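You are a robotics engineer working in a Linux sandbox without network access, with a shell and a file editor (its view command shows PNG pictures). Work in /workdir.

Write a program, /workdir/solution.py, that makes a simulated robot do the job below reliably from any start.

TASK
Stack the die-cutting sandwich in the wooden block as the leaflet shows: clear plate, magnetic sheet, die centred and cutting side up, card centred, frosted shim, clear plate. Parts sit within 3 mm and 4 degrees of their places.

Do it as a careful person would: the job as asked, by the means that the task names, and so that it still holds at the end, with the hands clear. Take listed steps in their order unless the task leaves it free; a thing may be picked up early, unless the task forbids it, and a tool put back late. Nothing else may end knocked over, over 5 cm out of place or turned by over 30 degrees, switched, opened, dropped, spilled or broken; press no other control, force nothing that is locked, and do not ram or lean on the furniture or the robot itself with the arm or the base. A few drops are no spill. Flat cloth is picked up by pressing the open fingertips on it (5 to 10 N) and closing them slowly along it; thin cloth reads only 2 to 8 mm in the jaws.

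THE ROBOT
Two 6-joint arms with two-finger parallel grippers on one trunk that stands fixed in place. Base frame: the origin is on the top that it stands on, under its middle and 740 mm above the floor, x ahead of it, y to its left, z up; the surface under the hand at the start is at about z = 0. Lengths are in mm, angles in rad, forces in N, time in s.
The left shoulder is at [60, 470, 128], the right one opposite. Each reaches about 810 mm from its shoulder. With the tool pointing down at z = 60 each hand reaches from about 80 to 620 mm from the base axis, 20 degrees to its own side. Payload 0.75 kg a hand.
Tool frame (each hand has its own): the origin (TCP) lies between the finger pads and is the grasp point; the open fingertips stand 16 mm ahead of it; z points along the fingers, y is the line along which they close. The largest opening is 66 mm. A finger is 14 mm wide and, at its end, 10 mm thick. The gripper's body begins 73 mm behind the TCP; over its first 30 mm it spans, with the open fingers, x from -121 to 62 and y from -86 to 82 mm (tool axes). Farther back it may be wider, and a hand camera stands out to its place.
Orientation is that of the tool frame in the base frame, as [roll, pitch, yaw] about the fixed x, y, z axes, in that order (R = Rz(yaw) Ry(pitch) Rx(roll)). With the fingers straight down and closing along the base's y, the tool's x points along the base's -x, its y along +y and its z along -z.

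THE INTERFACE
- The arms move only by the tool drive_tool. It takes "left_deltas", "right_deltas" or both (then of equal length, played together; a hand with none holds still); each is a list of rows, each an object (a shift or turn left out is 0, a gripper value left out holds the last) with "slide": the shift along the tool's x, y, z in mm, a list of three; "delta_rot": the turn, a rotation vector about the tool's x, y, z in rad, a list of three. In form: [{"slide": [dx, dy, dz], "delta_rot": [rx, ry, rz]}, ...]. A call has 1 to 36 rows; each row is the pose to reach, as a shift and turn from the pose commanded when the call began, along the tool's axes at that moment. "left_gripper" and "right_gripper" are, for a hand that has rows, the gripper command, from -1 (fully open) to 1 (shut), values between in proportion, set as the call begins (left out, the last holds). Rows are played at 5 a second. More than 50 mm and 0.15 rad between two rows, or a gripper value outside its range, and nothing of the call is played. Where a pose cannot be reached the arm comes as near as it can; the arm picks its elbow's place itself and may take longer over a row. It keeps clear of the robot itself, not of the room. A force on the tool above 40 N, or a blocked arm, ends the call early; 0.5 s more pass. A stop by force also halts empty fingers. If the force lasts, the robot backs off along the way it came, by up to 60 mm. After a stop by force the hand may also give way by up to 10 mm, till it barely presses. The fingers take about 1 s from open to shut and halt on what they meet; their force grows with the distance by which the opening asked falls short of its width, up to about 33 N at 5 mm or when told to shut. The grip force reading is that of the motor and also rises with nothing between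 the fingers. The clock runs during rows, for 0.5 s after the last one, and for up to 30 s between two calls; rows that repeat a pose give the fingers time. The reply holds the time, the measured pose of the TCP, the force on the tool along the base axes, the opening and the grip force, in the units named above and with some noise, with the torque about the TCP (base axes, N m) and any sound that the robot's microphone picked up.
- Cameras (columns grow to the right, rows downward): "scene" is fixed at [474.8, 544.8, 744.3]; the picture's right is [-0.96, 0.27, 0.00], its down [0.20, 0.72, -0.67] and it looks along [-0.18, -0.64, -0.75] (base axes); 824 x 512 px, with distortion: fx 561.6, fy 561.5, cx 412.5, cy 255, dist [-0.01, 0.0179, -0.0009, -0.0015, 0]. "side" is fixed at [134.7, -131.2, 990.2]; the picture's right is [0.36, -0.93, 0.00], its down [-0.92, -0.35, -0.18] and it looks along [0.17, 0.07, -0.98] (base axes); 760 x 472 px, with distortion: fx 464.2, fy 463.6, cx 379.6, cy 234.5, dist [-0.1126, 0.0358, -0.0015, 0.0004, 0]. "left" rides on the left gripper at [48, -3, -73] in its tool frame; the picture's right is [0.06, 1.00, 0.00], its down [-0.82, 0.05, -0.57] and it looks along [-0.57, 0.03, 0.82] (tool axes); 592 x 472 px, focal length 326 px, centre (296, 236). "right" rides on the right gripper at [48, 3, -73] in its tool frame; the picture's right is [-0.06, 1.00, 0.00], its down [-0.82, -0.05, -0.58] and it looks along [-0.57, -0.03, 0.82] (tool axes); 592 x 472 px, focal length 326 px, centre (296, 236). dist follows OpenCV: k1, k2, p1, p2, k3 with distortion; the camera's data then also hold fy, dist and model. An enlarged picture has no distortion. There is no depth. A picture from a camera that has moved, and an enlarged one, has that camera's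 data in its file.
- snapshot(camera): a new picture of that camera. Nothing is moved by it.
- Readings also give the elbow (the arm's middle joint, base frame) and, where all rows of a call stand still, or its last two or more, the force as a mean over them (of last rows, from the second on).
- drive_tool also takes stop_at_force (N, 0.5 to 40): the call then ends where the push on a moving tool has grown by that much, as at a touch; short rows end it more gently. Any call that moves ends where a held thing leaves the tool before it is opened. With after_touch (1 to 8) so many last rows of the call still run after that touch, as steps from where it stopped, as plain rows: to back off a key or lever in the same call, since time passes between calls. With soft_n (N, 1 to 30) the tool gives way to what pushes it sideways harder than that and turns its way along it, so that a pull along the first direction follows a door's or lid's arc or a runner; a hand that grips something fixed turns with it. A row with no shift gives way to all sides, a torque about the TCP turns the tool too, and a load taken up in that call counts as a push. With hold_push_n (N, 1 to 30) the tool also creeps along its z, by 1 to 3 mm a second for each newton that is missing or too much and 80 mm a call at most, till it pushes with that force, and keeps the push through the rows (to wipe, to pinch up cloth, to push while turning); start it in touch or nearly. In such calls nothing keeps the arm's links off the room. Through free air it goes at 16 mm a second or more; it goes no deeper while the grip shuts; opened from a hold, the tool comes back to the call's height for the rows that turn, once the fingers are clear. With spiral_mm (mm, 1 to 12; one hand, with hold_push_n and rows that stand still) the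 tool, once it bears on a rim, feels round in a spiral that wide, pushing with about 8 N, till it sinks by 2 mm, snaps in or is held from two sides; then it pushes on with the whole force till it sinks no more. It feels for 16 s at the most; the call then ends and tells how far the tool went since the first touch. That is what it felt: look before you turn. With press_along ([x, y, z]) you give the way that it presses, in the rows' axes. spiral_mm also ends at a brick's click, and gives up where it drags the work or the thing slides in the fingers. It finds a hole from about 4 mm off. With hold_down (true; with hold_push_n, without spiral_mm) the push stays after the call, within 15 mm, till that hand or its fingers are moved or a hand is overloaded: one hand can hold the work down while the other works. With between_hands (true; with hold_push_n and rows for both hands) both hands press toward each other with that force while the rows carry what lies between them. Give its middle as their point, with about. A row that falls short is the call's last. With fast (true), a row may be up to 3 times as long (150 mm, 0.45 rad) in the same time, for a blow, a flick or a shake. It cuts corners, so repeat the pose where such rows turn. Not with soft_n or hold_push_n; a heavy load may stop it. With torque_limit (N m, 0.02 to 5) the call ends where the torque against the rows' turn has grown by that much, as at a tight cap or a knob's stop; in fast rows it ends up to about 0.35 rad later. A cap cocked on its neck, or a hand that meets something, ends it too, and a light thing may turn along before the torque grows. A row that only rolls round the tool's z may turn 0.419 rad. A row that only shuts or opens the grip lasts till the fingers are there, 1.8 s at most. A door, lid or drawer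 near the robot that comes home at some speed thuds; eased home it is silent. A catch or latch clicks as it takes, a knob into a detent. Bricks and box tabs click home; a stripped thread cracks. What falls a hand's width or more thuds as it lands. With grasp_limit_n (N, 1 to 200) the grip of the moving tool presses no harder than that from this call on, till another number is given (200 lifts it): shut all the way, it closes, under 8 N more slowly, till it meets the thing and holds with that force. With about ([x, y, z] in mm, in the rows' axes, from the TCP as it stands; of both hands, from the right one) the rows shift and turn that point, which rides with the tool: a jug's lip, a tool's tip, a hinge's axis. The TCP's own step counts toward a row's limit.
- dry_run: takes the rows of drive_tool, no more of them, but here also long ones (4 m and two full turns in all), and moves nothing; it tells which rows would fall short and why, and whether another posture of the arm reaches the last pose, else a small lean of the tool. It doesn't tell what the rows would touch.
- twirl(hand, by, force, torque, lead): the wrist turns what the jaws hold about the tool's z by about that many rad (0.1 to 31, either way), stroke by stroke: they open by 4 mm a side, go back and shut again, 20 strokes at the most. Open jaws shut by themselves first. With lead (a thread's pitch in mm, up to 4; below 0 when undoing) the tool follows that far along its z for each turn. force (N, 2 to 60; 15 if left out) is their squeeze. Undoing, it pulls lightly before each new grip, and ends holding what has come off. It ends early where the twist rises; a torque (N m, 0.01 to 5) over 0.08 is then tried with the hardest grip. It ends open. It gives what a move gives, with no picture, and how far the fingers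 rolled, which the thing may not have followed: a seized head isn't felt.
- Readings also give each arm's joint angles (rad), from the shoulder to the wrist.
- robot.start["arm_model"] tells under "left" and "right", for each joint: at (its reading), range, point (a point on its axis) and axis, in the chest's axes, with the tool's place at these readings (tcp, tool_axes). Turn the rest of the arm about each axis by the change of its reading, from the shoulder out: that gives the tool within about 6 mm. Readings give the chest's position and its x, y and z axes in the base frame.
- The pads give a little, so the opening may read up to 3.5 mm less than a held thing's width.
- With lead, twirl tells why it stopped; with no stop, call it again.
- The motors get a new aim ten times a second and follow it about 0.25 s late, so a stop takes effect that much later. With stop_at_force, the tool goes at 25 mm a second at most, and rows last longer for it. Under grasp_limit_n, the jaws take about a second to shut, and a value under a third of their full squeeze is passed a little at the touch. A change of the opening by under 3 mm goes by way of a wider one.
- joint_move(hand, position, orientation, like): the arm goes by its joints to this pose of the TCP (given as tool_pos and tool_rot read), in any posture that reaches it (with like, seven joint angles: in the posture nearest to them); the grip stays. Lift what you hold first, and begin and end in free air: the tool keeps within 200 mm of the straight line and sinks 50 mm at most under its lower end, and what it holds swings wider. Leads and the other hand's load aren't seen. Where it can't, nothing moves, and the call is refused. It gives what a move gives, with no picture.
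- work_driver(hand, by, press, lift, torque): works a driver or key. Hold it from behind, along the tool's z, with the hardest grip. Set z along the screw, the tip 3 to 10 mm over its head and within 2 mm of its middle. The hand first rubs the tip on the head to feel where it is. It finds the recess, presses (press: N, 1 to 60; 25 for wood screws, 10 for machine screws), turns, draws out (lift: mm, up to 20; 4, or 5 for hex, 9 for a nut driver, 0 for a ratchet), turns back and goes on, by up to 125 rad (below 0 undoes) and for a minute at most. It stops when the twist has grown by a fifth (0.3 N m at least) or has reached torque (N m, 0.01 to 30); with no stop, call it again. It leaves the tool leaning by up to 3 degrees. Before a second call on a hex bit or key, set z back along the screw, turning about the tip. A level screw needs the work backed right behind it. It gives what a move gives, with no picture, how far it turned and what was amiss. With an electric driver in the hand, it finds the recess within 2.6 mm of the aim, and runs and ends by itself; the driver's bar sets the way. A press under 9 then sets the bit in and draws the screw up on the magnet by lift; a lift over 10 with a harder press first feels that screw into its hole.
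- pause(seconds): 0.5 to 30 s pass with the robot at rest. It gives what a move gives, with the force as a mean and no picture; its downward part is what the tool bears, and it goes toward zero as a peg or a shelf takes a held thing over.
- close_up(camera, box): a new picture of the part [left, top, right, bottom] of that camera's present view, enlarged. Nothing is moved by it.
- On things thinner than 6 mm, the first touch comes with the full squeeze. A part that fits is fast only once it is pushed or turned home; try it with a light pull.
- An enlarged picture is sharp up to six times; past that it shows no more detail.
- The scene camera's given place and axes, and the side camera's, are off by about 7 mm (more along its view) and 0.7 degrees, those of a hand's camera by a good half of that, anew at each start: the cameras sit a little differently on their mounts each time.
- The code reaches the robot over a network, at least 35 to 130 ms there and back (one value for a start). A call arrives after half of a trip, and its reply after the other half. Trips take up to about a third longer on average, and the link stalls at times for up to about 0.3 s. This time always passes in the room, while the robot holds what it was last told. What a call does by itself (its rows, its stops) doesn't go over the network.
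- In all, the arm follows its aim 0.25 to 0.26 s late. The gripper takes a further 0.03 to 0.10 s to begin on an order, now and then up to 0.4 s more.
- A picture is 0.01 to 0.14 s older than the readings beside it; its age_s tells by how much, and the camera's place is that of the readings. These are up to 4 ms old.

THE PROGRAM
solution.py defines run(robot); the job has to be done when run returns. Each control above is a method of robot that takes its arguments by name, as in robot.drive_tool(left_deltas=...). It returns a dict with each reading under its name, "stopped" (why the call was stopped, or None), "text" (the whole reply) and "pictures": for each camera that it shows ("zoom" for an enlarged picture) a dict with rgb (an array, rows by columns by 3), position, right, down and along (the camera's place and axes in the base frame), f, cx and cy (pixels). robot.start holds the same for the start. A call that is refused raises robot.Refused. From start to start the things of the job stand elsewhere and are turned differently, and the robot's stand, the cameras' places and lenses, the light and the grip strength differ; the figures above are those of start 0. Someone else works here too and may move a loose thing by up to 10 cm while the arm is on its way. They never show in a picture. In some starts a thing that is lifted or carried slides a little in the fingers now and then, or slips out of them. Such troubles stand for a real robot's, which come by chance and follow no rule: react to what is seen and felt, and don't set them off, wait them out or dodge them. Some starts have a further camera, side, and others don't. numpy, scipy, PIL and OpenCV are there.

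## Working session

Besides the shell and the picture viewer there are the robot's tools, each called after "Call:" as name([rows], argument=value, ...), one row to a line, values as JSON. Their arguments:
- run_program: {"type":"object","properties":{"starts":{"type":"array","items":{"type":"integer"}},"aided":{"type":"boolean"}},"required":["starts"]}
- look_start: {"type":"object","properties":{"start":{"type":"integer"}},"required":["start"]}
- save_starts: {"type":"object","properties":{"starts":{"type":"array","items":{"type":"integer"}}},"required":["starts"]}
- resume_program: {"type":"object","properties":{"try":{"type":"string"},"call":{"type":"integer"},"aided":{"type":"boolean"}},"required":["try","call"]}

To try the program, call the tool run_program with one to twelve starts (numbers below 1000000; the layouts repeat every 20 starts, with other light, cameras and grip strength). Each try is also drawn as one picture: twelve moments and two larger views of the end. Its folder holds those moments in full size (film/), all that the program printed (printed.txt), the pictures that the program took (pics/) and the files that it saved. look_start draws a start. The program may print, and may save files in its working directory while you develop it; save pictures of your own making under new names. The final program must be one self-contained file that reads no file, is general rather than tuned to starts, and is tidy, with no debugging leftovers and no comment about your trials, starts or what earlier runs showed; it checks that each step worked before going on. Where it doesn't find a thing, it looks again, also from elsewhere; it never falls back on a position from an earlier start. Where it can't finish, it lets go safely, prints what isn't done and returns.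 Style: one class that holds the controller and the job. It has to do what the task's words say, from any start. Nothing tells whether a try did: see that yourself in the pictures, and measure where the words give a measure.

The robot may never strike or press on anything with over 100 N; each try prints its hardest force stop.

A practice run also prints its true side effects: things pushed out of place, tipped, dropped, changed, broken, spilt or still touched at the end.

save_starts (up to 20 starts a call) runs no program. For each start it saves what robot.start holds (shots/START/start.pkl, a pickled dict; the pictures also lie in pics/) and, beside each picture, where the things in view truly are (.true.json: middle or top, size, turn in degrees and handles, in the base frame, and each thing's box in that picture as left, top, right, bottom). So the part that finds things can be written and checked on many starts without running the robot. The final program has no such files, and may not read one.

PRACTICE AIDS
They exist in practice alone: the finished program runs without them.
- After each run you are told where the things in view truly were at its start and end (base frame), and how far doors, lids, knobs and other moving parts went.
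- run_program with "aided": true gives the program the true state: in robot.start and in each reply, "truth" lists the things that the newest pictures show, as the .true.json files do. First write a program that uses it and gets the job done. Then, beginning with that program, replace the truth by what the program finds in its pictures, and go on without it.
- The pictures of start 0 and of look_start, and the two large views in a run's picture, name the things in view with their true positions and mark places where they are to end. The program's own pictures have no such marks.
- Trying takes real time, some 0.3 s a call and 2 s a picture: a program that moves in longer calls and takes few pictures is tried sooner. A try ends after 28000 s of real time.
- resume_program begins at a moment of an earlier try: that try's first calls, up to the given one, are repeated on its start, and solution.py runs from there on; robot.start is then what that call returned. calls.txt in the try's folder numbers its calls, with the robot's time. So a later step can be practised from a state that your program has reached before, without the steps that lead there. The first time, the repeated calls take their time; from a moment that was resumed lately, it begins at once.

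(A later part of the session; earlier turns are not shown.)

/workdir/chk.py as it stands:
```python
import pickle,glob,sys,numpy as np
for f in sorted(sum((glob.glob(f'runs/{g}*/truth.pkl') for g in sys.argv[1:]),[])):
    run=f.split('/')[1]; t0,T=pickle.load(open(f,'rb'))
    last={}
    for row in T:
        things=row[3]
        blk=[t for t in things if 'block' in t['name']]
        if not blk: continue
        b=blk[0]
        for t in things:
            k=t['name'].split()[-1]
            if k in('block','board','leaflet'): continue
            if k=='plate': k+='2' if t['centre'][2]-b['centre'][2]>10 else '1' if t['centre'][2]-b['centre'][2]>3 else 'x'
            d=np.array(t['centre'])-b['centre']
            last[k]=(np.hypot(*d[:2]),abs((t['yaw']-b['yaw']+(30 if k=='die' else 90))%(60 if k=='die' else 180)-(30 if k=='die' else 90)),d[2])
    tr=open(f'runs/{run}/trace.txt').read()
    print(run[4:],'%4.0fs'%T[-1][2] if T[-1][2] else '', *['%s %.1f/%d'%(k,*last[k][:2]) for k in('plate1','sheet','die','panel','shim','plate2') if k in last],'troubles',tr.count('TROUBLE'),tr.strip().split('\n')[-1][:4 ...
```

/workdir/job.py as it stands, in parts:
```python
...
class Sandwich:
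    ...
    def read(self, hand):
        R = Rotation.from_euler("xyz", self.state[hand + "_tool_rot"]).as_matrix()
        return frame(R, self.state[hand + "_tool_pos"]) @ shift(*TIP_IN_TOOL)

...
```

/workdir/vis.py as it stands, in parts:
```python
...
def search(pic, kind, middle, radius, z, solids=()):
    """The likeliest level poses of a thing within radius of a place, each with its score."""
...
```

Call:
run_program(starts=[700,701,702,703,704,705,716,717,718,719,728,729], aided=true)

```text
start 700: the program ran to its end; ended at 427 s after 269 calls; force stops 0; side effects: none; picture: runs/060_start700/film.png
truly, at the start (base frame, mm): lay-up block middle [299.0, -49.0, 31.0], turned -13.0 degrees; narrow cutting plate middle [288.0, 178.0, 19.0], turned -89.0 degrees; narrow magnetic sheet middle [424.0, -240.0, 18.0], turned -89.0 degrees; snowflake die middle [440.0, 31.0, 18.0], turned -89.0 degrees; card panel middle [442.0, -74.0, 18.0], turned -89.0 degrees; narrow frosted shim middle [418.0, 180.0, 18.0], turned -89.0 degrees; narrow cutting plate middle [294.0, -241.0, 19.0], turned -89.0 degrees; green project board middle [366.0, -30.0, 9.0], turned -89.0 degrees; sandwich leaflet middle [638.0, -42.0, 133.0], turned -89.0 degrees
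truly, at the end (base frame, mm): lay-up block middle [299.0, -50.0, 31.0], turned -13.0 degrees; narrow cutting plate middle [299.0, -50.0, 45.0], turned -13.0 degrees; narrow magnetic sheet middle [299.0, -50.0, 39.0], turned 167.0 degrees; snowflake die middle [299.0, -49.0, 40.0], turned 167.0 degrees; card panel middle [299.0, -51.0, 42.0], turned 167.0 degrees; narrow frosted shim middle [298.0, -49.0, 43.0], turned -13.0 degrees; narrow cutting plate middle [298.0, -50.0, 37.0], turned 167.0 degrees
not done: []

start 701: the program ran to its end; ended at 401 s after 246 calls; force stops 0; side effects: none; picture: runs/060_start701/film.png
truly, at the start (base frame, mm): lay-up block middle [166.0, 103.0, 31.0], turned -26.0 degrees; narrow cutting plate middle [186.0, 295.0, 19.0], turned -95.0 degrees; narrow magnetic sheet middle [278.0, -135.0, 18.0], turned -95.0 degrees; snowflake die middle [322.0, 132.0, 18.0], turned -95.0 degrees; card panel middle [312.0, 27.0, 18.0], turned -95.0 degrees; narrow frosted shim middle [315.0, 283.0, 18.0], turned -95.0 degrees; narrow cutting plate middle [148.0, -124.0, 19.0], turned -95.0 degrees; sandwich leaflet middle [539.0, 180.0, 133.0], turned -91.0 degrees; green project board middle [242.0, 79.0, 9.0], turned -95.0 degrees
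truly, at the end (base frame, mm): lay-up block middle [167.0, 104.0, 31.0], turned -26.0 degrees; narrow cutting plate middle [167.0, 104.0, 45.0], turned -26.0 degrees; narrow magnetic sheet middle [167.0, 105.0, 39.0], turned -26.0 degrees; snowflake die middle [168.0, 104.0, 40.0], turned 154.0 degrees; card panel middle [167.0, 105.0, 42.0], turned -25.0 degrees; narrow frosted shim middle [167.0, 104.0, 43.0], turned -26.0 degrees; narrow cutting plate middle [167.0, 105.0, 37.0], turned -26.0 degrees
not done: []

start 702: the program ran to its end; ended at 382 s after 271 calls; force stops 0; side effects: none; picture: runs/060_start702/film.png
truly, at the start (base frame, mm): lay-up block middle [181.0, -30.0, 31.0], turned 87.0 degrees; narrow cutting plate middle [140.0, 190.0, 19.0], turned -89.0 degrees; narrow magnetic sheet middle [274.0, -229.0, 18.0], turned -89.0 degrees; snowflake die middle [292.0, 41.0, 18.0], turned -89.0 degrees; card panel middle [292.0, -64.0, 18.0], turned -89.0 degrees; narrow frosted shim middle [270.0, 191.0, 18.0], turned -89.0 degrees; narrow cutting plate middle [144.0, -230.0, 19.0], turned -89.0 degrees; sandwich leaflet middle [492.0, -1.0, 133.0], turned -91.0 degrees; green project board middle [217.0, -20.0, 9.0], turned -89.0 degrees
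truly, at the end (base frame, mm): lay-up block middle [181.0, -30.0, 31.0], turned 87.0 degrees; narrow cutting plate middle [181.0, -30.0, 45.0], turned -93.0 degrees; narrow magnetic sheet middle [182.0, -29.0, 39.0], turned -93.0 degrees; snowflake die middle [181.0, -31.0, 40.0], turned -93.0 degrees; card panel middle [180.0, -30.0, 42.0], turned -93.0 degrees; narrow frosted shim middle [181.0, -29.0, 43.0], turned -93.0 degrees; narrow cutting plate middle [181.0, -30.0, 37.0], turned -93.0 degrees
not done: []

start 703: the program ran to its end; ended at 436 s after 282 calls; force stops 0; side effects: none; picture: runs/060_start703/film.png
truly, at the start (base frame, mm): lay-up block middle [175.0, 16.0, 31.0], turned 93.0 degrees; narrow cutting plate middle [174.0, 249.0, 19.0], turned -88.0 degrees; narrow magnetic sheet middle [320.0, -165.0, 18.0], turned -88.0 degrees; snowflake die middle [330.0, 105.0, 18.0], turned -88.0 degrees; card panel middle [334.0, 1.0, 18.0], turned -88.0 degrees; narrow frosted shim middle [304.0, 255.0, 18.0], turned -88.0 degrees; narrow cutting plate middle [191.0, -170.0, 19.0], turned -88.0 degrees; green project board middle [257.0, 43.0, 9.0], turned -88.0 degrees; sandwich leaflet middle [537.0, 70.0, 133.0], turned -90.0 degrees
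truly, at the end (base frame, mm): lay-up block middle [175.0, 15.0, 31.0], turned 93.0 degrees; narrow cutting plate middle [175.0, 16.0, 45.0], turned -87.0 degrees; narrow magnetic sheet middle [175.0, 14.0, 39.0], turned -87.0 degrees; snowflake die middle [175.0, 16.0, 40.0], turned -87.0 degrees; card panel middle [175.0, 15.0, 42.0], turned -87.0 degrees; narrow frosted shim middle [175.0, 15.0, 43.0], turned -87.0 degrees; narrow cutting plate middle [175.0, 16.0, 37.0], turned -87.0 degrees
not done: []

start 704: the program ran to its end; ended at 434 s after 261 calls; force stops 0; side effects: none; picture: runs/060_start704/film.png
truly, at the start (base frame, mm): lay-up block middle [262.0, 98.0, 29.0], turned -19.0 degrees; narrow cutting plate middle [286.0, 271.0, 19.0], turned -92.0 degrees; narrow magnetic sheet middle [404.0, -152.0, 18.0], turned -92.0 degrees; snowflake die middle [432.0, 117.0, 18.0], turned -92.0 degrees; card panel middle [429.0, 12.0, 18.0], turned -92.0 degrees; narrow frosted shim middle [416.0, 267.0, 18.0], turned -92.0 degrees; narrow cutting plate middle [275.0, -149.0, 19.0], turned -92.0 degrees; green project board middle [355.0, 59.0, 9.0], turned -92.0 degrees; sandwich leaflet middle [641.0, 72.0, 133.0], turned -92.0 degrees
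truly, at the end (base frame, mm): lay-up block middle [259.0, 99.0, 29.0], turned -20.0 degrees; narrow cutting plate middle [258.0, 100.0, 44.0], turned -20.0 degrees; narrow magnetic sheet middle [258.0, 99.0, 38.0], turned -20.0 degrees; snowflake die middle [258.0, 99.0, 39.0], turned 162.0 degrees; card panel middle [257.0, 99.0, 41.0], turned -19.0 degrees; narrow frosted shim middle [259.0, 98.0, 42.0], turned -20.0 degrees; narrow cutting plate middle [258.0, 100.0, 35.0], turned -20.0 degrees
not done: []

start 705: the program ran to its end; ended at 404 s after 268 calls; force stops 0; side effects: none; picture: runs/060_start705/film.png
truly, at the start (base frame, mm): lay-up block middle [202.0, 20.0, 31.0], turned -174.0 degrees; narrow cutting plate middle [197.0, 284.0, 19.0], turned -91.0 degrees; narrow magnetic sheet middle [322.0, -137.0, 18.0], turned -91.0 degrees; snowflake die middle [345.0, 132.0, 18.0], turned -91.0 degrees; card panel middle [344.0, 27.0, 18.0], turned -91.0 degrees; narrow frosted shim middle [327.0, 283.0, 18.0], turned -91.0 degrees; narrow cutting plate middle [192.0, -136.0, 19.0], turned -91.0 degrees; green project board middle [270.0, 73.0, 9.0], turned -91.0 degrees; sandwich leaflet middle [537.0, 70.0, 133.0], turned -90.0 degrees
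truly, at the end (base frame, mm): lay-up block middle [202.0, 19.0, 31.0], turned -174.0 degrees; narrow cutting plate middle [201.0, 19.0, 45.0], turned 6.0 degrees; narrow magnetic sheet middle [202.0, 19.0, 39.0], turned -174.0 degrees; snowflake die middle [201.0, 20.0, 40.0], turned -174.0 degrees; card panel middle [202.0, 18.0, 42.0], turned 6.0 degrees; narrow frosted shim middle [201.0, 19.0, 43.0], turned 6.0 degrees; narrow cutting plate middle [201.0, 20.0, 37.0], turned -174.0 degrees
not done: []

start 716: the program ran to its end; ended at 444 s after 277 calls; force stops 0; side effects: none; picture: runs/060_start716/film.png
truly, at the start (base frame, mm): lay-up block middle [219.0, 66.0, 31.0], turned -88.0 degrees; narrow cutting plate middle [183.0, 275.0, 19.0], turned -88.0 degrees; narrow magnetic sheet middle [326.0, -141.0, 18.0], turned -88.0 degrees; snowflake die middle [338.0, 129.0, 18.0], turned -88.0 degrees; card panel middle [341.0, 24.0, 18.0], turned -88.0 degrees; narrow frosted shim middle [313.0, 279.0, 18.0], turned -88.0 degrees; narrow cutting plate middle [196.0, -145.0, 19.0], turned -88.0 degrees; green project board middle [264.0, 67.0, 9.0], turned -88.0 degrees; sandwich leaflet middle [540.0, 38.0, 133.0], turned -91.0 degrees
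truly, at the end (base frame, mm): lay-up block middle [220.0, 66.0, 31.0], turned -89.0 degrees; narrow cutting plate middle [219.0, 66.0, 45.0], turned -88.0 degrees; narrow magnetic sheet middle [219.0, 66.0, 39.0], turned -89.0 degrees; snowflake die middle [219.0, 68.0, 40.0], turned -88.0 degrees; card panel middle [219.0, 65.0, 42.0], turned -89.0 degrees; narrow frosted shim middle [219.0, 66.0, 43.0], turned -89.0 degrees; narrow cutting plate middle [220.0, 66.0, 37.0], turned -89.0 degrees

TROUBLE the left arm was stopped: stopped in row 2 (left hand): the held thing left the tool; the commanded pose is now the measured one
not done: []

start 717: the program ran to its end; ended at 554 s after 344 calls; force stops 0; side effects: none; picture: runs/060_start717/film.png
truly, at the start (base frame, mm): lay-up block middle [269.0, 40.0, 31.0], turned -81.0 degrees; narrow cutting plate middle [284.0, 230.0, 19.0], turned -91.0 degrees; narrow magnetic sheet middle [409.0, -192.0, 18.0], turned -91.0 degrees; snowflake die middle [432.0, 78.0, 18.0], turned -91.0 degrees; card panel middle [431.0, -27.0, 18.0], turned -91.0 degrees; narrow frosted shim middle [414.0, 228.0, 18.0], turned -91.0 degrees; narrow cutting plate middle [279.0, -190.0, 19.0], turned -91.0 degrees; green project board middle [356.0, 19.0, 9.0], turned -91.0 degrees; sandwich leaflet middle [641.0, 34.0, 133.0], turned -89.0 degrees
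truly, at the end (base frame, mm): lay-up block middle [269.0, 38.0, 31.0], turned -81.0 degrees; narrow cutting plate middle [268.0, 39.0, 45.0], turned -81.0 degrees; narrow magnetic sheet middle [269.0, 39.0, 39.0], turned -81.0 degrees; snowflake die middle [268.0, 38.0, 40.0], turned -82.0 degrees; card panel middle [269.0, 37.0, 42.0], turned -82.0 degrees; narrow frosted shim middle [269.0, 39.0, 43.0], turned -81.0 degrees; narrow cutting plate middle [268.0, 38.0, 37.0], turned -81.0 degrees
ROUBLE the right arm was stopped: stopped in row 9 (right hand): the held thing left the tool; the commanded pose is now the measured one
not done: []

start 718: the program ran to its end; ended at 486 s after 332 calls; force stops 0; side effects: none; picture: runs/060_start718/film.png
truly, at the start (base frame, mm): lay-up block middle [225.0, 70.0, 31.0], turned -90.0 degrees; narrow cutting plate middle [195.0, 280.0, 19.0], turned -90.0 degrees; narrow magnetic sheet middle [325.0, -140.0, 18.0], turned -90.0 degrees; snowflake die middle [345.0, 130.0, 18.0], turned -90.0 degrees; card panel middle [345.0, 25.0, 18.0], turned -90.0 degrees; narrow frosted shim middle [325.0, 280.0, 18.0], turned -90.0 degrees; narrow cutting plate middle [195.0, -140.0, 19.0], turned -90.0 degrees; green project board middle [270.0, 70.0, 9.0], turned -90.0 degrees; sandwich leaflet middle [541.0, 96.0, 133.0], turned -90.0 degrees
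truly, at the end (base frame, mm): lay-up block middle [224.0, 67.0, 31.0], turned -90.0 degrees; narrow cutting plate middle [224.0, 66.0, 45.0], turned -90.0 degrees; narrow magnetic sheet middle [224.0, 66.0, 39.0], turned -90.0 degrees; snowflake die middle [223.0, 66.0, 40.0], turned -90.0 degrees; card panel middle [226.0, 67.0, 42.0], turned -90.0 degrees; narrow frosted shim middle [225.0, 67.0, 43.0], turned -90.0 degrees; narrow cutting plate middle [224.0, 67.0, 37.0], turned -90.0 degrees
not done: []

start 719: the program ran to its end; ended at 438 s after 297 calls; force stops 0; side effects: none; picture: runs/060_start719/film.png
truly, at the start (base frame, mm): lay-up block middle [225.0, 38.0, 31.0], turned 76.0 degrees; narrow cutting plate middle [274.0, 256.0, 19.0], turned -90.0 degrees; narrow magnetic sheet middle [405.0, -164.0, 18.0], turned -90.0 degrees; snowflake die middle [425.0, 106.0, 18.0], turned -90.0 degrees; card panel middle [425.0, 1.0, 18.0], turned -90.0 degrees; narrow frosted shim middle [404.0, 256.0, 18.0], turned -90.0 degrees; narrow cutting plate middle [275.0, -164.0, 19.0], turned -90.0 degrees; green project board middle [350.0, 46.0, 9.0], turned -90.0 degrees; sandwich leaflet middle [632.0, 66.0, 133.0], turned -92.0 degrees
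truly, at the end (base frame, mm): lay-up block middle [220.0, 38.0, 31.0], turned 75.0 degrees; narrow cutting plate middle [220.0, 39.0, 45.0], turned -105.0 degrees; narrow magnetic sheet middle [220.0, 38.0, 39.0], turned -105.0 degrees; snowflake die middle [225.0, 49.0, 40.0], turned -103.0 degrees; card panel middle [220.0, 39.0, 42.0], turned -105.0 degrees; narrow frosted shim middle [220.0, 38.0, 43.0], turned -105.0 degrees; narrow cutting plate middle [220.0, 38.0, 37.0], turned -105.0 degrees
not done: []

start 728: the program ran to its end; ended at 438 s after 298 calls; force stops 0; side effects: none; picture: runs/060_start728/film.png
truly, at the start (base frame, mm): lay-up block middle [200.0, 84.0, 31.0], turned 58.0 degrees; narrow cutting plate middle [195.0, 280.0, 19.0], turned -90.0 degrees; narrow magnetic sheet middle [325.0, -140.0, 18.0], turned -90.0 degrees; snowflake die middle [345.0, 130.0, 18.0], turned -90.0 degrees; card panel middle [345.0, 25.0, 18.0], turned -90.0 degrees; narrow frosted shim middle [325.0, 280.0, 18.0], turned -90.0 degrees; narrow cutting plate middle [195.0, -140.0, 19.0], turned -90.0 degrees; green project board middle [270.0, 70.0, 9.0], turned -90.0 degrees; sandwich leaflet middle [542.0, 142.0, 133.0], turned -88.0 degrees
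truly, at the end (base frame, mm): lay-up block middle [199.0, 82.0, 31.0], turned 57.0 degrees; narrow cutting plate middle [199.0, 81.0, 45.0], turned -123.0 degrees; narrow magnetic sheet middle [199.0, 81.0, 39.0], turned -123.0 degrees; snowflake die middle [199.0, 83.0, 40.0], turned -122.0 degrees; card panel middle [200.0, 81.0, 42.0], turned -123.0 degrees; narrow frosted shim middle [200.0, 82.0, 43.0], turned -123.0 degrees; narrow cutting plate middle [199.0, 82.0, 37.0], turned -123.0 degrees
not done: []

start 729: the program ran to its end; ended at 512 s after 339 calls; force stops 0; side effects: none; picture: runs/060_start729/film.png
truly, at the start (base frame, mm): lay-up block middle [201.0, 49.0, 31.0], turned 171.0 degrees; narrow cutting plate middle [195.0, 280.0, 19.0], turned -90.0 degrees; narrow magnetic sheet middle [325.0, -140.0, 18.0], turned -90.0 degrees; snowflake die middle [345.0, 130.0, 18.0], turned -90.0 degrees; card panel middle [345.0, 25.0, 18.0], turned -90.0 degrees; narrow frosted shim middle [325.0, 280.0, 18.0], turned -90.0 degrees; narrow cutting plate middle [195.0, -140.0, 19.0], turned -90.0 degrees; sandwich leaflet middle [538.0, 56.0, 133.0], turned -89.0 degrees; green project board middle [270.0, 70.0, 9.0], turned -90.0 degrees
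truly, at the end (base frame, mm): lay-up block middle [201.0, 49.0, 31.0], turned 171.0 degrees; narrow cutting plate middle [200.0, 49.0, 45.0], turned -9.0 degrees; narrow magnetic sheet middle [202.0, 50.0, 39.0], turned 171.0 degrees; snowflake die middle [202.0, 51.0, 40.0], turned 170.0 degrees; card panel middle [201.0, 50.0, 42.0], turned -9.0 degrees; narrow frosted shim middle [201.0, 50.0, 43.0], turned -9.0 degrees; narrow cutting plate middle [202.0, 50.0, 37.0], turned 171.0 degrees
ROUBLE the right arm was stopped: stopped in row 9 (right hand): the held thing left the tool; the commanded pose is now the measured one
not done: []
```

```bash
cd /workdir; python chk.py 060; grep -n ">>.* die \|OFFSET\|gate\|TROUBLE\|>>.* block" runs/060_start719/trace.txt | cut -c1-130 | tail -50
```

```text
start700  427s plate1 1.0/0 sheet 0.0/0 die 1.0/0 panel 1.0/0 shim 1.4/0 plate2 0.0/0 troubles 0 not done: []
start701  401s plate1 1.0/0 sheet 1.0/0 die 1.0/0 panel 1.0/1 shim 0.0/0 plate2 0.0/0 troubles 0 not done: []
start702  382s plate1 0.0/0 sheet 1.4/0 die 1.0/0 panel 1.0/0 shim 1.0/0 plate2 0.0/0 troubles 0 not done: []
start703  436s plate1 1.0/0 sheet 1.0/0 die 1.0/0 panel 0.0/0 shim 0.0/0 plate2 1.0/0 troubles 0 not done: []
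start704  434s plate1 1.4/0 sheet 1.0/0 die 1.0/2 panel 2.0/1 shim 1.0/0 plate2 1.4/0 troubles 0 not done: []
start705  404s plate1 1.4/0 sheet 0.0/0 die 1.4/0 panel 1.0/0 shim 1.0/0 plate2 1.0/0 troubles 0 not done: []
start716  444s plate1 0.0/0 sheet 1.0/0 die 2.2/1 panel 1.4/0 shim 1.0/0 plate2 1.0/1 troubles 1 not done: []
start717  554s plate1 1.0/0 sheet 1.0/0 die 1.0/1 panel 1.0/1 shim 1.0/0 plate2 1.4/0 troubles 3 not done: []
start718  486s plate1 0.0/0 sheet 1.0/0 die 1.4/0 panel 2.0/0 shim 1.0/0 plate2 1.0/0 troubles 0 not done: []
start719  438s plate1 0.0/0 sheet 0.0/0 die 12.1/2 panel 1.0/0 shim 0.0/0 plate2 1.0/0 troubles 0 not done: []
start728  438s plate1 0.0/0 sheet 1.0/0 die 1.0/1 panel 1.4/0 shim 1.0/0 plate2 1.0/0 troubles 0 not done: []
start729  512s plate1 1.4/0 sheet 1.4/0 die 2.2/1 panel 1.0/0 shim 1.0/0 plate2 1.0/0 troubles 1 not done: []
1:      >> 1 close_up block (225.0, 38.0, 31.0, 76.0, 0)
62:94 gate lower plate [0.01 0.42 0.22] [-0.    0.1  -0.13]
70:100 OFFSET lower plate [-0.37 -0.55  0.    0.    0.    0.11] True
110:139 gate magnet [0.72 0.92 1.31] [ 0.27 -0.23 -0.05]
117:146 OFFSET magnet [-0.21  0.32  0.    0.    0.   -0.1 ] True
154:      >> 114 drive_tool die (-0.2 1.0) z [46.0, 48.0] yaw 0 tilt 1
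158:      >> 116 drive_tool die (-0.2 1.0) z [45.0, 48.0] yaw 0 tilt 1
161:192 gate die [ 0.19 -0.57  0.51] [-0.05 -0.1  -0.32]
163:      >> 117 drive_tool die (-0.2 1.0) z [45.0, 47.0] yaw 0 tilt 0
166:      >> 118 drive_tool die (0.0 0.0) z [39.0, 41.0] yaw 0 tilt 0
173:201 OFFSET die [-0.25 -0.19  0.    0.    0.    0.21] True
212:239 gate card [-0.07 -1.31  0.25] [-0.4  -0.13 -0.88]
227:248 gate card [ 0.14 -1.69  1.68] [-0.29 -0.22  0.12]
246:265 gate card [ 0.65 -1.1  -0.09] [-0.52 -0.15  0.16]
253:272 OFFSET card [-1.08  1.95  0.    0.    0.   -0.89] False
265:      >> 184 drive_tool block (220.0, 38.0, 31.0, 75.0, 0)
267:      >> 184 drive_tool die (11.9 -2.0) z [39.0, 41.0] yaw 2 tilt 0
307:321 gate card [ 0.65 -0.99  1.32] [-0.2   0.01 -0.53]
314:328 OFFSET card [-0.61 -0.2   0.    0.    0.    0.18] True
318:330 OFFSET magnet [ 0.19 -0.13  0.    0.    0.   -0.13] True
355:368 gate shim [-1.7  -0.5  -0.27] [-0.45  0.01 -0.65]
374:381 gate shim [-1.01 -0.24  0.3 ] [-0.34  0.31  0.08]
382:388 OFFSET shim [ 0.39  0.4   0.    0.    0.   -0.25] True
418:424 gate upper plate [ 0.47 -0.28 -0.14] [ 0.28 -0.61 -0.26]
427:431 OFFSET upper plate [ 0.  0.  0.  0.  0. -0.] True
```

```bash
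cd /workdir; sed -n 174,312p runs/060_start719/trace.txt | cut -c1-150 | sed 's/  */ /g'
```

```text
201 plan card 2.77 left [-11.4 0. 0.85] [10. 0.] 180.0 12 6.5
204 look #24 c123 locate view True [-5.63 -1.62 0.7 ] [-1.53 0.49 -0.36] tip [50.08 -8.85 75.68] gap 65.9
204 recognise card [ 75.04 -44.74 8. ] [ 0. 0. 89.97] 1.0
204 plan card 2.76 left [-11.4 0. 0.85] [10. 0.] 180.0 12 6.5
206 look #25 c125 pick hover True [-5.4 -1.5 0.78] [-1.58 0.3 -0.31] tip [ 72.26 -30.79 62.83] gap 65.9
209 align 0 [ 2. -2.87 4.84] [-0.51 -0.23 -0.27] [ 4.79 -7.51 -22.56 4.47 8.89 -8.74]
211 align 1 [0.93 2.25 0.04] [-0.11 -0.15 0.35] [ 1.56 -7.32 -22.39 3.29 4.85 -5.31]
214 align 2 [ 0.38 2.14 -0.56] [0.18 0.02 0.32] [ 0.48 -10.39 -15.25 1.57 4.04 -2.55]
214 look #26 c129 advance pick True [-5.19 -1.36 1.53] [-1.53 0.22 -0.18] tip [ 74.87 -35.33 22.16] gap 65.9
214 hover card [ 75.04 -44.93 8. ] 0.92
214 glide [ 0.15 1.8 -19.81] [0.12 0.1 0.19] [ 0.48 -10.39 -15.25 1.57 4.04 -2.55]
215 glide [ -0.76 0.22 -14.81] [0.18 0.15 0.06] [ -7.96 -8.77 -18.48 1.42 6.96 -1.48]
216 glide [ -1.26 0.09 -11.91] [0.07 0.15 0.06] [ 0.21 -12.6 -3.95 3.11 -5.22 -2.61]
217 glide [-0.95 -0.03 -8.01] [0.01 0.09 0.02] [ 0.18 -15.03 4.44 3.32 -12.45 -4.52]
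218 glide [-0.98 -0.23 -3.91] [ 0.01 0.21 -0.06] [ -0.09 -15.2 4.44 5.07 -10.84 -6.42]
219 glide [ 0.09 -1.38 0.79] [-0.16 -0.02 -0.08] [ 0.75 -16.7 -1.81 3.86 -7.94 -6.1 ]
220 settle [ 74.67 -32.5 1.06]
223 jaws [ 72.83 -33.54 0.86]
223 shut card 51.0 [ 0.01 0.01 -8. ] 8.0
225 rise [ 74.51 -34.65 55.76] 51.0
228 look #27 c139 place carry_over True [-6.42 -4.43 1.69] [-1.37 0.41 0.09] tip [-123.47 4.22 50.64] gap 51.0
228 held [ 0.62 0.02 -0.57 -0. 0.12 0.23] 1.0 51.0
231 align 0 [ 0.26 1.12 -0.11] [-0.04 0.05 0.08] [ 1.13 -8.69 -4.14 3.37 0.61 -5.19]
231 look #28 c141 place sight_in True [-6.15 -4.28 2.28] [-1.41 0.38 0.08] tip [-122. 2.66 47.11] gap 51.0
231 held [-0.02 0.03 0.03 -0. 0.02 0.03] 1.0 51.0
231 guide block [ 0.77 0.21 0. 0. 0. -0.01] 0.84
231 glide [ 0.82 1.14 -13.17] [-0.02 0.09 -0.42] [ 1.13 -8.69 -4.14 3.37 0.61 -5.19]
233 glide [-0.92 -0.18 -9.47] [-0.08 -0.13 -0.5 ] [-4.19 -9.9 -0.9 -0.57 -4.52 1.03]
234 glide [-0.93 -0.96 -6.87] [-0.01 -0.1 -0.68] [ 1.98 -7.78 -5.72 -0.33 -0.16 -1.26]
235 glide [-0.63 -1.59 -5.67] [-0.12 -0.07 -0.79] [ 1.24 -5.46 -8.82 1.53 -0.6 -4.85]
236 glide [-0.73 -1.39 -4.47] [-0.12 -0.07 -0.68] [ 2.84 -6.57 -9.07 1.14 0.53 -2.41]
236 look #29 c146 place sight_in True [-6.13 -4.2 1.86] [-1.27 0.36 0.19] tip [-120.4 5.25 37.99] gap 51.0
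236 held [ 0.01 -0.04 0.02 -0. -0.05 -0.02] 0.9 51.0
236 guide block [ 0.39 -0.19 0. 0. 0. -0. ] 0.69
236 glide [-0.28 -1.65 -4.05] [-0.2 -0.06 -1.02] [ 2.84 -6.57 -9.07 1.14 0.53 -2.41]
238 glide [-0.78 -1.15 -1.35] [-0.2 -0.06 -1.02] [ 2.03 -8.16 -9.06 0.93 2.04 -1.54]
238 glide [-0.59 -1.1 0.05] [-0.37 -0.02 -1.02] [ 0.48 -8.71 -8.25 3.52 -0.33 -4.34]
239 settle [-120.62 4.91 33.69]
239 gate card [-0.07 -1.31 0.25] [-0.4 -0.13 -0.88]
241 rise [-120.87 4.44 48.09] 51.0
243 align 0 [-0.6 -0.28 -0.43] [0.05 0.01 0.05] [ 3.93 -6.28 -6.87 1.84 1.64 -1.36]
243 look #30 c152 place sight_in True [-6.12 -4.12 1.81] [-1.34 0.37 0.15] tip [-120.07 3.95 40.74] gap 51.0
243 held [ 0.03 -0.01 -0.02 0. -0.06 -0.02] 0.94 51.0
243 guide block [ 0.18 -0.01 0. 0. 0. -0. ] 0.74
243 glide [-0.39 -0.34 -6.8 ] [ 0.18 -0.01 -0.05] [ 3.93 -6.28 -6.87 1.84 1.64 -1.36]
245 glide [ 0.01 0.04 -4.2 ] [ 0.12 0. -0.05] [ 2.07 -8.88 -7.49 2.58 4.27 -2.96]
245 look #31 c154 place sight_in True [-6.27 -4.22 2.13] [-1.33 0.41 0.09] tip [-120.63 3.47 38.46] gap 51.0
245 held [-0.03 0.01 0.04 0. 0.05 0.04] 0.92 51.0
245 guide block [ 0.05 0. 0. 0. 0. -0. ] 0.76
245 glide [ 0.2 0.12 -4.52] [ 0.06 -0.02 -0.05] [ 2.07 -8.88 -7.49 2.58 4.27 -2.96]
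246 glide [ 0.93 0.13 -0.62] [-0.24 -0.47 -0.07] [ -0.66 -15.52 -2.78 -2.9 -2.02 -0.86]
247 glide [ 0.29 -0.48 0.18] [-0.26 -0.34 0.14] [ -6.31 -14.42 -5.11 -1.07 -0.73 3.27]
248 settle [-120.57 5.27 32.26]
248 gate card [ 0.14 -1.69 1.68] [-0.29 -0.22 0.12]
250 rise [-120.63 4.71 50.76] 51.0
252 align 0 [1.57 0.86 0.98] [-0.05 -0.22 0.11] [ 0.59 -10.48 -4.66 -1.52 0.79 -1.98]
254 align 1 [-1.75 -0.05 0.38] [ 0.11 0.15 -0.25] [ 3.29 -10.44 -6.21 0.54 5.37 -4. ]
257 align 2 [-0.6 -1.63 0.38] [-0.13 -0.09 -0.14] [ 5.45 -8.73 -9.76 -0.72 3.48 -2.67]
259 align 3 [ 0.54 -0.63 -0.52] [-0.07 0.15 0.16] [ 2.75 -6.22 -11.1 2.58 3.04 -3.26]
259 look #32 c163 place sight_in True [-6.3 -4.34 1.9 ] [-1.33 0.4 0.2 ] tip [-121. 4.09 40.63] gap 51.0
259 held [ 0.04 0. -0.05 0. -0.05 -0. ] 1.0 51.0
259 guide block [-0.28 -0.01 0. 0. 0. 0. ] 0.78
259 glide [ 0.27 -0.46 -6.69] [-0.02 0.14 0.23] [ 2.75 -6.22 -11.1 2.58 3.04 -3.26]
261 glide [ 0.94 -1.08 -2.89] [-0.44 -0.1 0.58] [ -2.79 -12.05 -10.62 1.02 -0.77 2.99]
261 look #33 c165 place sight_in True [-6.1 -4.48 2.1 ] [-1.4 0.31 0.2 ] tip [-121.46 4.58 37.03] gap 51.0
261 held [-0.02 0.02 0.02 0. 0.05 0.03] 0.87 51.0
261 guide block [ 0.09 0. 0. 0. 0. -0. ] 0.76
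261 glide [ 0.82 -0.96 -3.09] [-0.42 0. 0.48] [ -2.79 -12.05 -10.62 1.02 -0.77 2.99]
262 glide [ 0.31 0.11 -1.89] [-0.17 0.05 0.34] [ -7.23 -11.29 -10.93 -0.34 3.22 2.24]
264 glide [ 0.08 0.75 -0.99] [-0.03 0.13 0.32] [ -3.06 -11. -10.08 -0.06 4.95 1.69]
264 glide [-0.51 0.68 -0.29] [0.08 0.09 0.09] [ -5.98 -11.19 -8.93 -1.36 5.7 0.08]
265 settle [-121.3 4.71 34.03]
265 gate card [ 0.65 -1.1 -0.09] [-0.52 -0.15 0.16]
267 jaws [-119.8 3.17 33.93]
 >> 171 drive_tool panel (0.5 -1.9) z [41.0, 42.0] yaw -1 tilt 0
268 jaws [-120.25 3.92 33.93]
270 rise [-120.06 3.38 54.93] 58.7
272 look #34 c174 locate view True [-7.51 -4.15 1.2 ] [-1.32 0.7 -0.08] tip [-116.47 53.33 89.51] gap 65.9
272 recognise card [-122.74 -7.44 32. ] [ 0. 0. 75.15] 1.0
272 OFFSET card [-1.08 1.95 0. 0. 0. -0.89] False
272 plan card 6.02 left [-0. 0. 0.] [0. 0.] 180.0 12 1.0
276 look #35 c176 pick hover True [-7.01 -4.43 1.15] [-1.41 0.72 -0.01] tip [-122.86 1.06 58.42] gap 65.9
279 align 0 [ 0.75 -0.13 0.75] [-0.2 -0.09 -0.13] [ 1.99 -9.75 -6.6 1.18 -0.52 4.71]
279 look #36 c178 advance pick True [-7.13 -4.33 1.15] [-1.36 0.74 0.06] tip [-123.6 -7.2 43.25] gap 65.9
279 hover card [-122.69 -7.18 32. ] 1.0
279 glide [ 0.91 0.03 -12.25] [-0.25 -0.1 -0.27] [ 1.99 -9.75 -6.6 1.18 -0.52 4.71]
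280 glide [-0.07 0.16 -7.54] [-0.15 -0.14 -0.5 ] [-6.71 -9.33 -6.2 -0.14 0.29 3.67]
281 glide [-0.4 0.16 -4.54] [-0.12 -0.03 -0.62] [-3.6 -8.55 -4.77 1.6 -0.85 1.01]
282 glide [-0.37 0.13 -1.15] [-0.26 -0.11 -0.62] [ -3.29 -12.55 -2.15 1.05 -2.23 1.4 ]
283 glide [-0.07 -0.67 0.75] [-0.26 -0.11 -0.62] [ -3.5 -11.51 -6.67 1.08 1.24 1.32]
284 settle [-122.83 -6.17 30.15]
 >> 184 drive_tool block (220.0, 38.0, 31.0, 75.0, 0)
 >> 184 drive_tool sheet (0.0 0.0) z [38.0, 39.0] yaw 0 tilt 0
 >> 184 drive_tool die (11.9 -2.0) z [39.0, 41.0] yaw 2 tilt 0
 >> 184 drive_tool panel (1.8 -6.8) z [43.0, 48.0] yaw 1 tilt 2
 >> 184 drive_tool plate (0.0 0.0) z [35.0, 38.0] yaw 0 tilt 0
287 jaws [-122.81 -6.35 31.43]
287 shut card 51.1 [-0.78 -0.02 -0.57] 2.0
289 rise [-122.22 -6.17 44.75] 51.1
291 align 0 [ 0.31 -0.47 2.27] [-0.47 -0.22 -0.01] [ 2.69 -15.5 -4.56 0.74 -4.15 6.61]
293 align 1 [-0.09 1.92 -2.17] [ 0.58 0.25 -0.13] [ 1.18 -10.87 -4.04 1.5 1.65 2.96]
295 align 2 [-2.36 -0.97 -0.79] [ 0.17 -0.01 -0.01] [ 7.56 -9.49 -6.09 0.43 1.8 10.02]
298 align 3 [ 0.48 0.76 -0.7 ] [ 0.03 -0.1 0.11] [ 5.1 -11.27 -1.37 -1.49 -2.09 10.1 ]
298 look #37 c190 place sight_in True [-7.14 -4.24 1.41] [-1.41 0.71 0.04] tip [-125.22 -7.93 47.39] gap 51.1
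298 slid? [0.05 0.08 4.12 0.99 1.61 0.68] 0.87 0.0
298 held [0.05 0.08 4.12 0.99 1.61 0.68] 0.87 51.1
298 guide block [ 1.02 -0.5 0. 0. 0. -0.02] 0.5
301 rise [-126.41 -7.08 61.14] 51.1
302 look #38 c193 find_block_again view True [-6.64 -3.54 0.85] [-1.29 0.61 -0.11] tip [-61.95 30.39 89.95] gap 51.1
302 block again [-4.4 0.75 0. 0. 0. -0.03] 0.86
308 look #39 c195 place carry_over True [-7.03 -4.36 1.42] [-1.35 0.73 -0.02] tip [-127.13 -4.44 65.26] gap 51.1
308 held [ 0.01 0.04 -0.06 -0. 0.12 0.06] 0.87 51.1
310 align 0 [-0.24 0.24 2.55] [-0.14 -0.08 -0.03] [ 4.39 -16.32 -3.36 0.03 2.02 -3.09]
310 look #40 c197 place sight_in True [-7.01 -4.41 1.42] [-1.35 0.66 -0.04] tip [-129.05 -6.82 45.81] gap 51.1
310 held [-0.01 -0.02 0.06 -0. -0.12 0. ] 1.0 51.1
310 guide block [ 0.58 0.08 0. 0. 0. -0.01] 0.93
310 glide [ 0.34 0.37 -11.99] [-0.03 -0.04 -0.44] [ 4.39 -16.32 -3.36 0.03 2.02 -3.09]
312 glide [ 0.02 0.27 -11.09] [-0.01 0.02 -0.32] [ -5.85 -13.45 1.17 0.88 -4.83 -1.15]
313 glide [-0.21 0.08 -7.29] [ 0.02 0.13 -0.33] [ -1.28 -13.97 -0.65 2.63 -1.32 -1.92]
314 glide [-0. 0.05 -5.5 ] [-0.1 0.1 -0.32] [ -1.67 -16.17 1.19 3.02 -3.15 -2.66]
315 glide [ 0.3 -0.45 -4.2 ] [-0.1 0.1 -0.32] [ -1.33 -15.54 -2.77 3.01 0.19 -2.83]
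315 look #41 c202 place sight_in True [-6.97 -4.46 1.4 ] [-1.25 0.75 0.07] tip [-128.96 -6.05 38.01] gap 51.1
315 held [ 0.01 0.01 0.01 -0. -0.01 0.02] 1.0 51.1
315 guide block [ 0.1 -0.09 0. 0. 0. -0. ] 0.93
315 glide [ 0.36 -0.48 -4.18] [-0.2 0.01 -0.53] [ -1.33 -15.54 -2.77 3.01 0.19 -2.83]
317 glide [ 0.66 -0.38 -3.18] [-0.2 0.01 -0.53] [ -1.79 -12.89 -3.25 3.02 -1.97 -3.56]
318 glide [ 0.26 0.02 -2.18] [-0.2 0.01 -0.53] [ -5.73 -12.66 -1.49 3. -3.98 -3.07]
319 glide [ 0.06 -0.08 -0.78] [-0.2 0.01 -0.53] [ -0.65 -12.61 -1.94 3.06 -3.58 -2.63]
320 glide [ 0.17 -0.07 -0.48] [-0.14 -0. -0.54] [ -1.06 -11.16 -2.61 2.42 -3.55 -2.33]
 >> 207 drive_tool panel (1.2 -0.7) z [46.0, 48.0] yaw 0 tilt 0
320 glide [ 0.46 -0.78 1.12] [-0.2 0.01 -0.53] [ -1.43 -10.57 -7.69 3.03 0.13 -2.84]
 >> 208 drive_tool panel (1.0 0.3) z [46.0, 48.0] yaw 0 tilt 0
321 settle [-129.26 -5.55 32.51]
321 gate card [ 0.65 -0.99 1.32] [-0.2 0.01 -0.53]
323 jaws [-129.39 -5.54 32.41]
 >> 210 drive_tool panel (1.0 0.3) z [41.0, 42.0] yaw 0 tilt 0
325 jaws [-129.48 -5.31 32.41]
326 rise [-129.41 -7.26 51. ] 58.6
328 look #42 c213 locate view True [-7.44 -4.25 1.11] [-1.38 0.68 -0.12] tip [-116.43 49.6 95.06] gap 65.8
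```

```bash
cd /workdir; cat > t53.py <<'EOF'
import glob,re,numpy as np,sys
num=lambda s:[float(x) for x in re.findall(r'-?\d+\.?\d*(?:e-?\d+)?',s)]
first=[];drift=[];die=[]
for f in sorted(sum((glob.glob(f'runs/{g}*/trace.txt') for g in sys.argv[1:]),[])):
    L=open(f).read().split('\n'); run=f.split('/')[1]
    if any('injected' in l for l in L): continue
    c=[num(l.split('card')[1])[:2] for l in L if 'OFFSET card' in l]
    d=[num(l.split('die')[1])[:2] for l in L if 'OFFSET die' in l]
    v=[num(l.split('card')[1]) for l in L if 'veiled card' in l]
    if not c: continue
    first.append(np.hypot(*c[0])); die.append(np.hypot(*d[0]))
    if v and v[-1][3]>0.6: drift.append((np.abs(np.abs(v[-1][:2])-np.abs(c[-1]))))
    if len(c)>1 or len(d)>1:
        print(run,'die',np.round([np.hypot(*x) for x in d],1),'card',np.round([np.hypot(*x) for x in c],1),'true die',[re.search(r'\(.*?\)',l).group() for l in L if '>>' in l and ' die ' in l and '[39' in l or '>>' in l and ' die ' in l and '[38' in l][-4:])
print(len(first)); print('card',np.sort(first).round(1)); print('die',np.sort(die).round(1)); print('drift',np.sort(np.hypot(*np.array(drift).T)).round(1))
EOF
python t53.py 04 059 060
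```

```text
045_start200 die [2.6 0.5] card [1.] true die ['(2.4 -1.5)', '(2.2 -0.5)', '(1.9 0.4)', '(0.0 0.0)']
045_start212 die [3.8 0.9] card [0.7] true die ['(-0.0 0.0)', '(-0.0 0.0)', '(1.0 1.0)', '(-0.0 0.0)']
045_start221 die [3.4 1.7] card [0.3] true die ['(-0.5 -1.3)', '(-0.5 -1.3)', '(3.6 1.8)', '(-0.9 -0.5)']
045_start227 die [2.2 1.9] card [2.2] true die ['(-2.0 -0.3)', '(-2.0 -0.3)', '(-2.0 -0.3)', '(-2.0 -0.3)']
045_start228 die [2.3 0. ] card [0.3] true die ['(-1.9 1.2)', '(-0.8 -0.5)', '(-0.8 -0.5)', '(0.8 0.5)']
045_start233 die [6.5 0.5] card [1.] true die ['(-6.4 3.4)', '(0.0 -0.0)', '(0.0 -0.0)', '(0.7 -0.7)']
047_start402 die [5.7 0.5] card [0.8] true die ['(-0.9 -1.1)', '(-0.9 -1.1)', '(-1.9 -1.1)', '(0.1 -1.0)']
047_start403 die [2.3 0.6] card [1.6] true die ['(0.9 -2.0)', '(1.8 -3.1)', '(-0.1 -1.0)']
047_start411 die [2.5 0.7] card [0.8] true die ['(-0.9 -2.0)', '(-0.0 0.0)', '(-1.0 -0.0)']
047_start416 die [4.6 3.3 0.5] card [0.6] true die ['(3.0 -1.1)', '(0.0 0.0)', '(1.0 -0.0)', '(0.0 0.0)']
049_start509 die [3.3 0.7] card [0.6] true die ['(4.6 -3.3)', '(-0.2 1.0)', '(0.2 -1.0)', '(0.0 -0.0)']
049_start519 die [2.8 2.9 1.7] card [0.9] true die ['(-2.2 0.5)', '(-3.2 0.2)', '(0.7 1.2)', '(0.7 1.2)']
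060_start703 die [4.3 0.5] card [0.2] true die ['(0.9 -1.1)', '(1.0 -0.1)', '(0.9 -1.1)', '(1.0 -0.1)']
060_start718 die [2.9 1.3] card [1.4] true die ['(-1.0 -1.0)', '(1.0 -1.0)', '(0.0 0.0)', '(1.0 -1.0)']
060_start719 die [0.3] card [2.2 0.6] true die ['(0.0 0.0)', '(11.9 -2.0)']
060_start729 die [5.  2.3] card [0.2] true die ['(3.7 -4.5)', '(0.3 -2.0)', '(1.3 -1.8)', '(-0.7 -2.1)']
38
card [0.2 0.2 0.2 0.3 0.3 0.4 0.6 0.6 0.6 0.6 0.7 0.7 0.8 0.8 0.9 1.  1.  1.
 1.  1.  1.1 1.1 1.2 1.3 1.3 1.4 1.4 1.4 1.5 1.5 1.5 1.6 1.7 2.  2.1 2.2
 2.2 2.2]
die [0.2 0.3 0.3 0.3 0.3 0.4 0.5 0.6 0.7 0.7 0.8 0.8 0.9 1.  1.1 1.2 1.2 1.2
 1.5 1.6 1.6 1.8 2.  2.2 2.3 2.3 2.5 2.6 2.8 2.9 3.3 3.4 3.8 4.3 4.6 5.
 5.7 6.5]
drift [0.3 0.3 0.4 0.4 0.4 0.5 0.5 0.5 0.6 0.6 0.7 0.7 0.7 0.7 0.8 0.9 1.2]
```

```bash
cd /workdir; cat stop_die.py; for d in $(ls runs | cut -c1-3 | uniq); do f=$(ls -d runs/${d}_* | head -1); g=$(grep -h "^GRIP_DEPTH" $f/solution.py 2>/dev/null | tail -1 | cut -c14-80); o=$(for r in runs/${d}_*; do grep -h -m1 "OFFSET die" $r/trace.txt 2>/dev/null | sed 's/.*\[//; s/\].*//' | awk '{printf "%.1f ", sqrt($1*$1+$2*$2)}'; done); [ -n "$o" ] && echo "$d $g | $o"; done | cut -c1-150
```

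```text
def _run(self):
    for hand in HANDS:
        self.calibrate(hand)
    self.survey()
    self.locate('right', 'block')
    for name in STACK[:2]:
        hand, along, lean = self.plan(name)
        self.locate(hand, name)
        self.place(hand, name, self.pick(hand, name, along, lean))
    self.park('right')
    self.locate('left', 'block')
    self.locate('left', 'die')
    self.travel('left', self.tip('left'))
Traced.run = _run
023 dict(zip(STACK, (3.0, 2.0, 0.0, 1.8, 2.0, 0.5))) | 2.2 1.8 0.5 
027 dict(zip(STACK, (3.0, 2.0, 0.0, 1.8, 2.0, 0.5))) | 1.0 1.5 
028 dict(zip(STACK, (6.5, 6.5, 5.5, 6.0, 6.0, 5.5))) | 0.9 1.7 1.4 
033 dict(zip(STACK, (7.0, 7.0, 5.5, 6.5, 7.0, 6.0))) | 2.8 3.8 1.7 3.4 2.2 0.7 0.9 
036 dict(zip(STACK, (7.0, 7.0, 5.5, 6.5, 7.0, 6.0))) | 4.6 1.3 5.7 2.1 3.3 3.3 1.9 
045 dict(zip(STACK, (7.0, 7.0, 5.5, 6.5, 7.0, 6.0))) | 2.6 1.0 3.8 3.4 2.2 2.3 6.5 1.8 
046 dict(zip(STACK, (7.0, 7.0, 5.5, 6.5, 7.0, 6.0))) | 29.8 39.4 0.8 18.9 25.1 
047 dict(zip(STACK, (7.0, 7.0, 5.5, 6.5, 7.0, 6.0))) | 5.7 2.3 1.2 1.5 0.5 2.5 0.4 4.6 0.9 
049 dict(zip(STACK, (7.0, 7.0, 5.5, 6.5, 7.0, 6.0))) | 0.7 0.2 1.1 0.7 0.3 3.3 2.0 2.8 
050 dict(zip(STACK, (7.0, 7.0, 5.5, 6.5, 7.0, 6.0))) | 2.6 3.1 1.6 3.3 3.0 4.0 
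051 dict(zip(STACK, (7.0, 7.0, 5.5, 6.5, 7.0, 6.0))) | 1.0 
059 dict(zip(STACK, (7.0, 7.0, 5.5, 6.5, 7.0, 6.0))) | 1.6 
060 dict(zip(STACK, (7.0, 7.0, 5.5, 6.5, 7.0, 6.0))) | 1.2 0.8 0.8 4.3 0.3 0.6 1.6 0.3 2.9 0.3 1.2 5.0 
```

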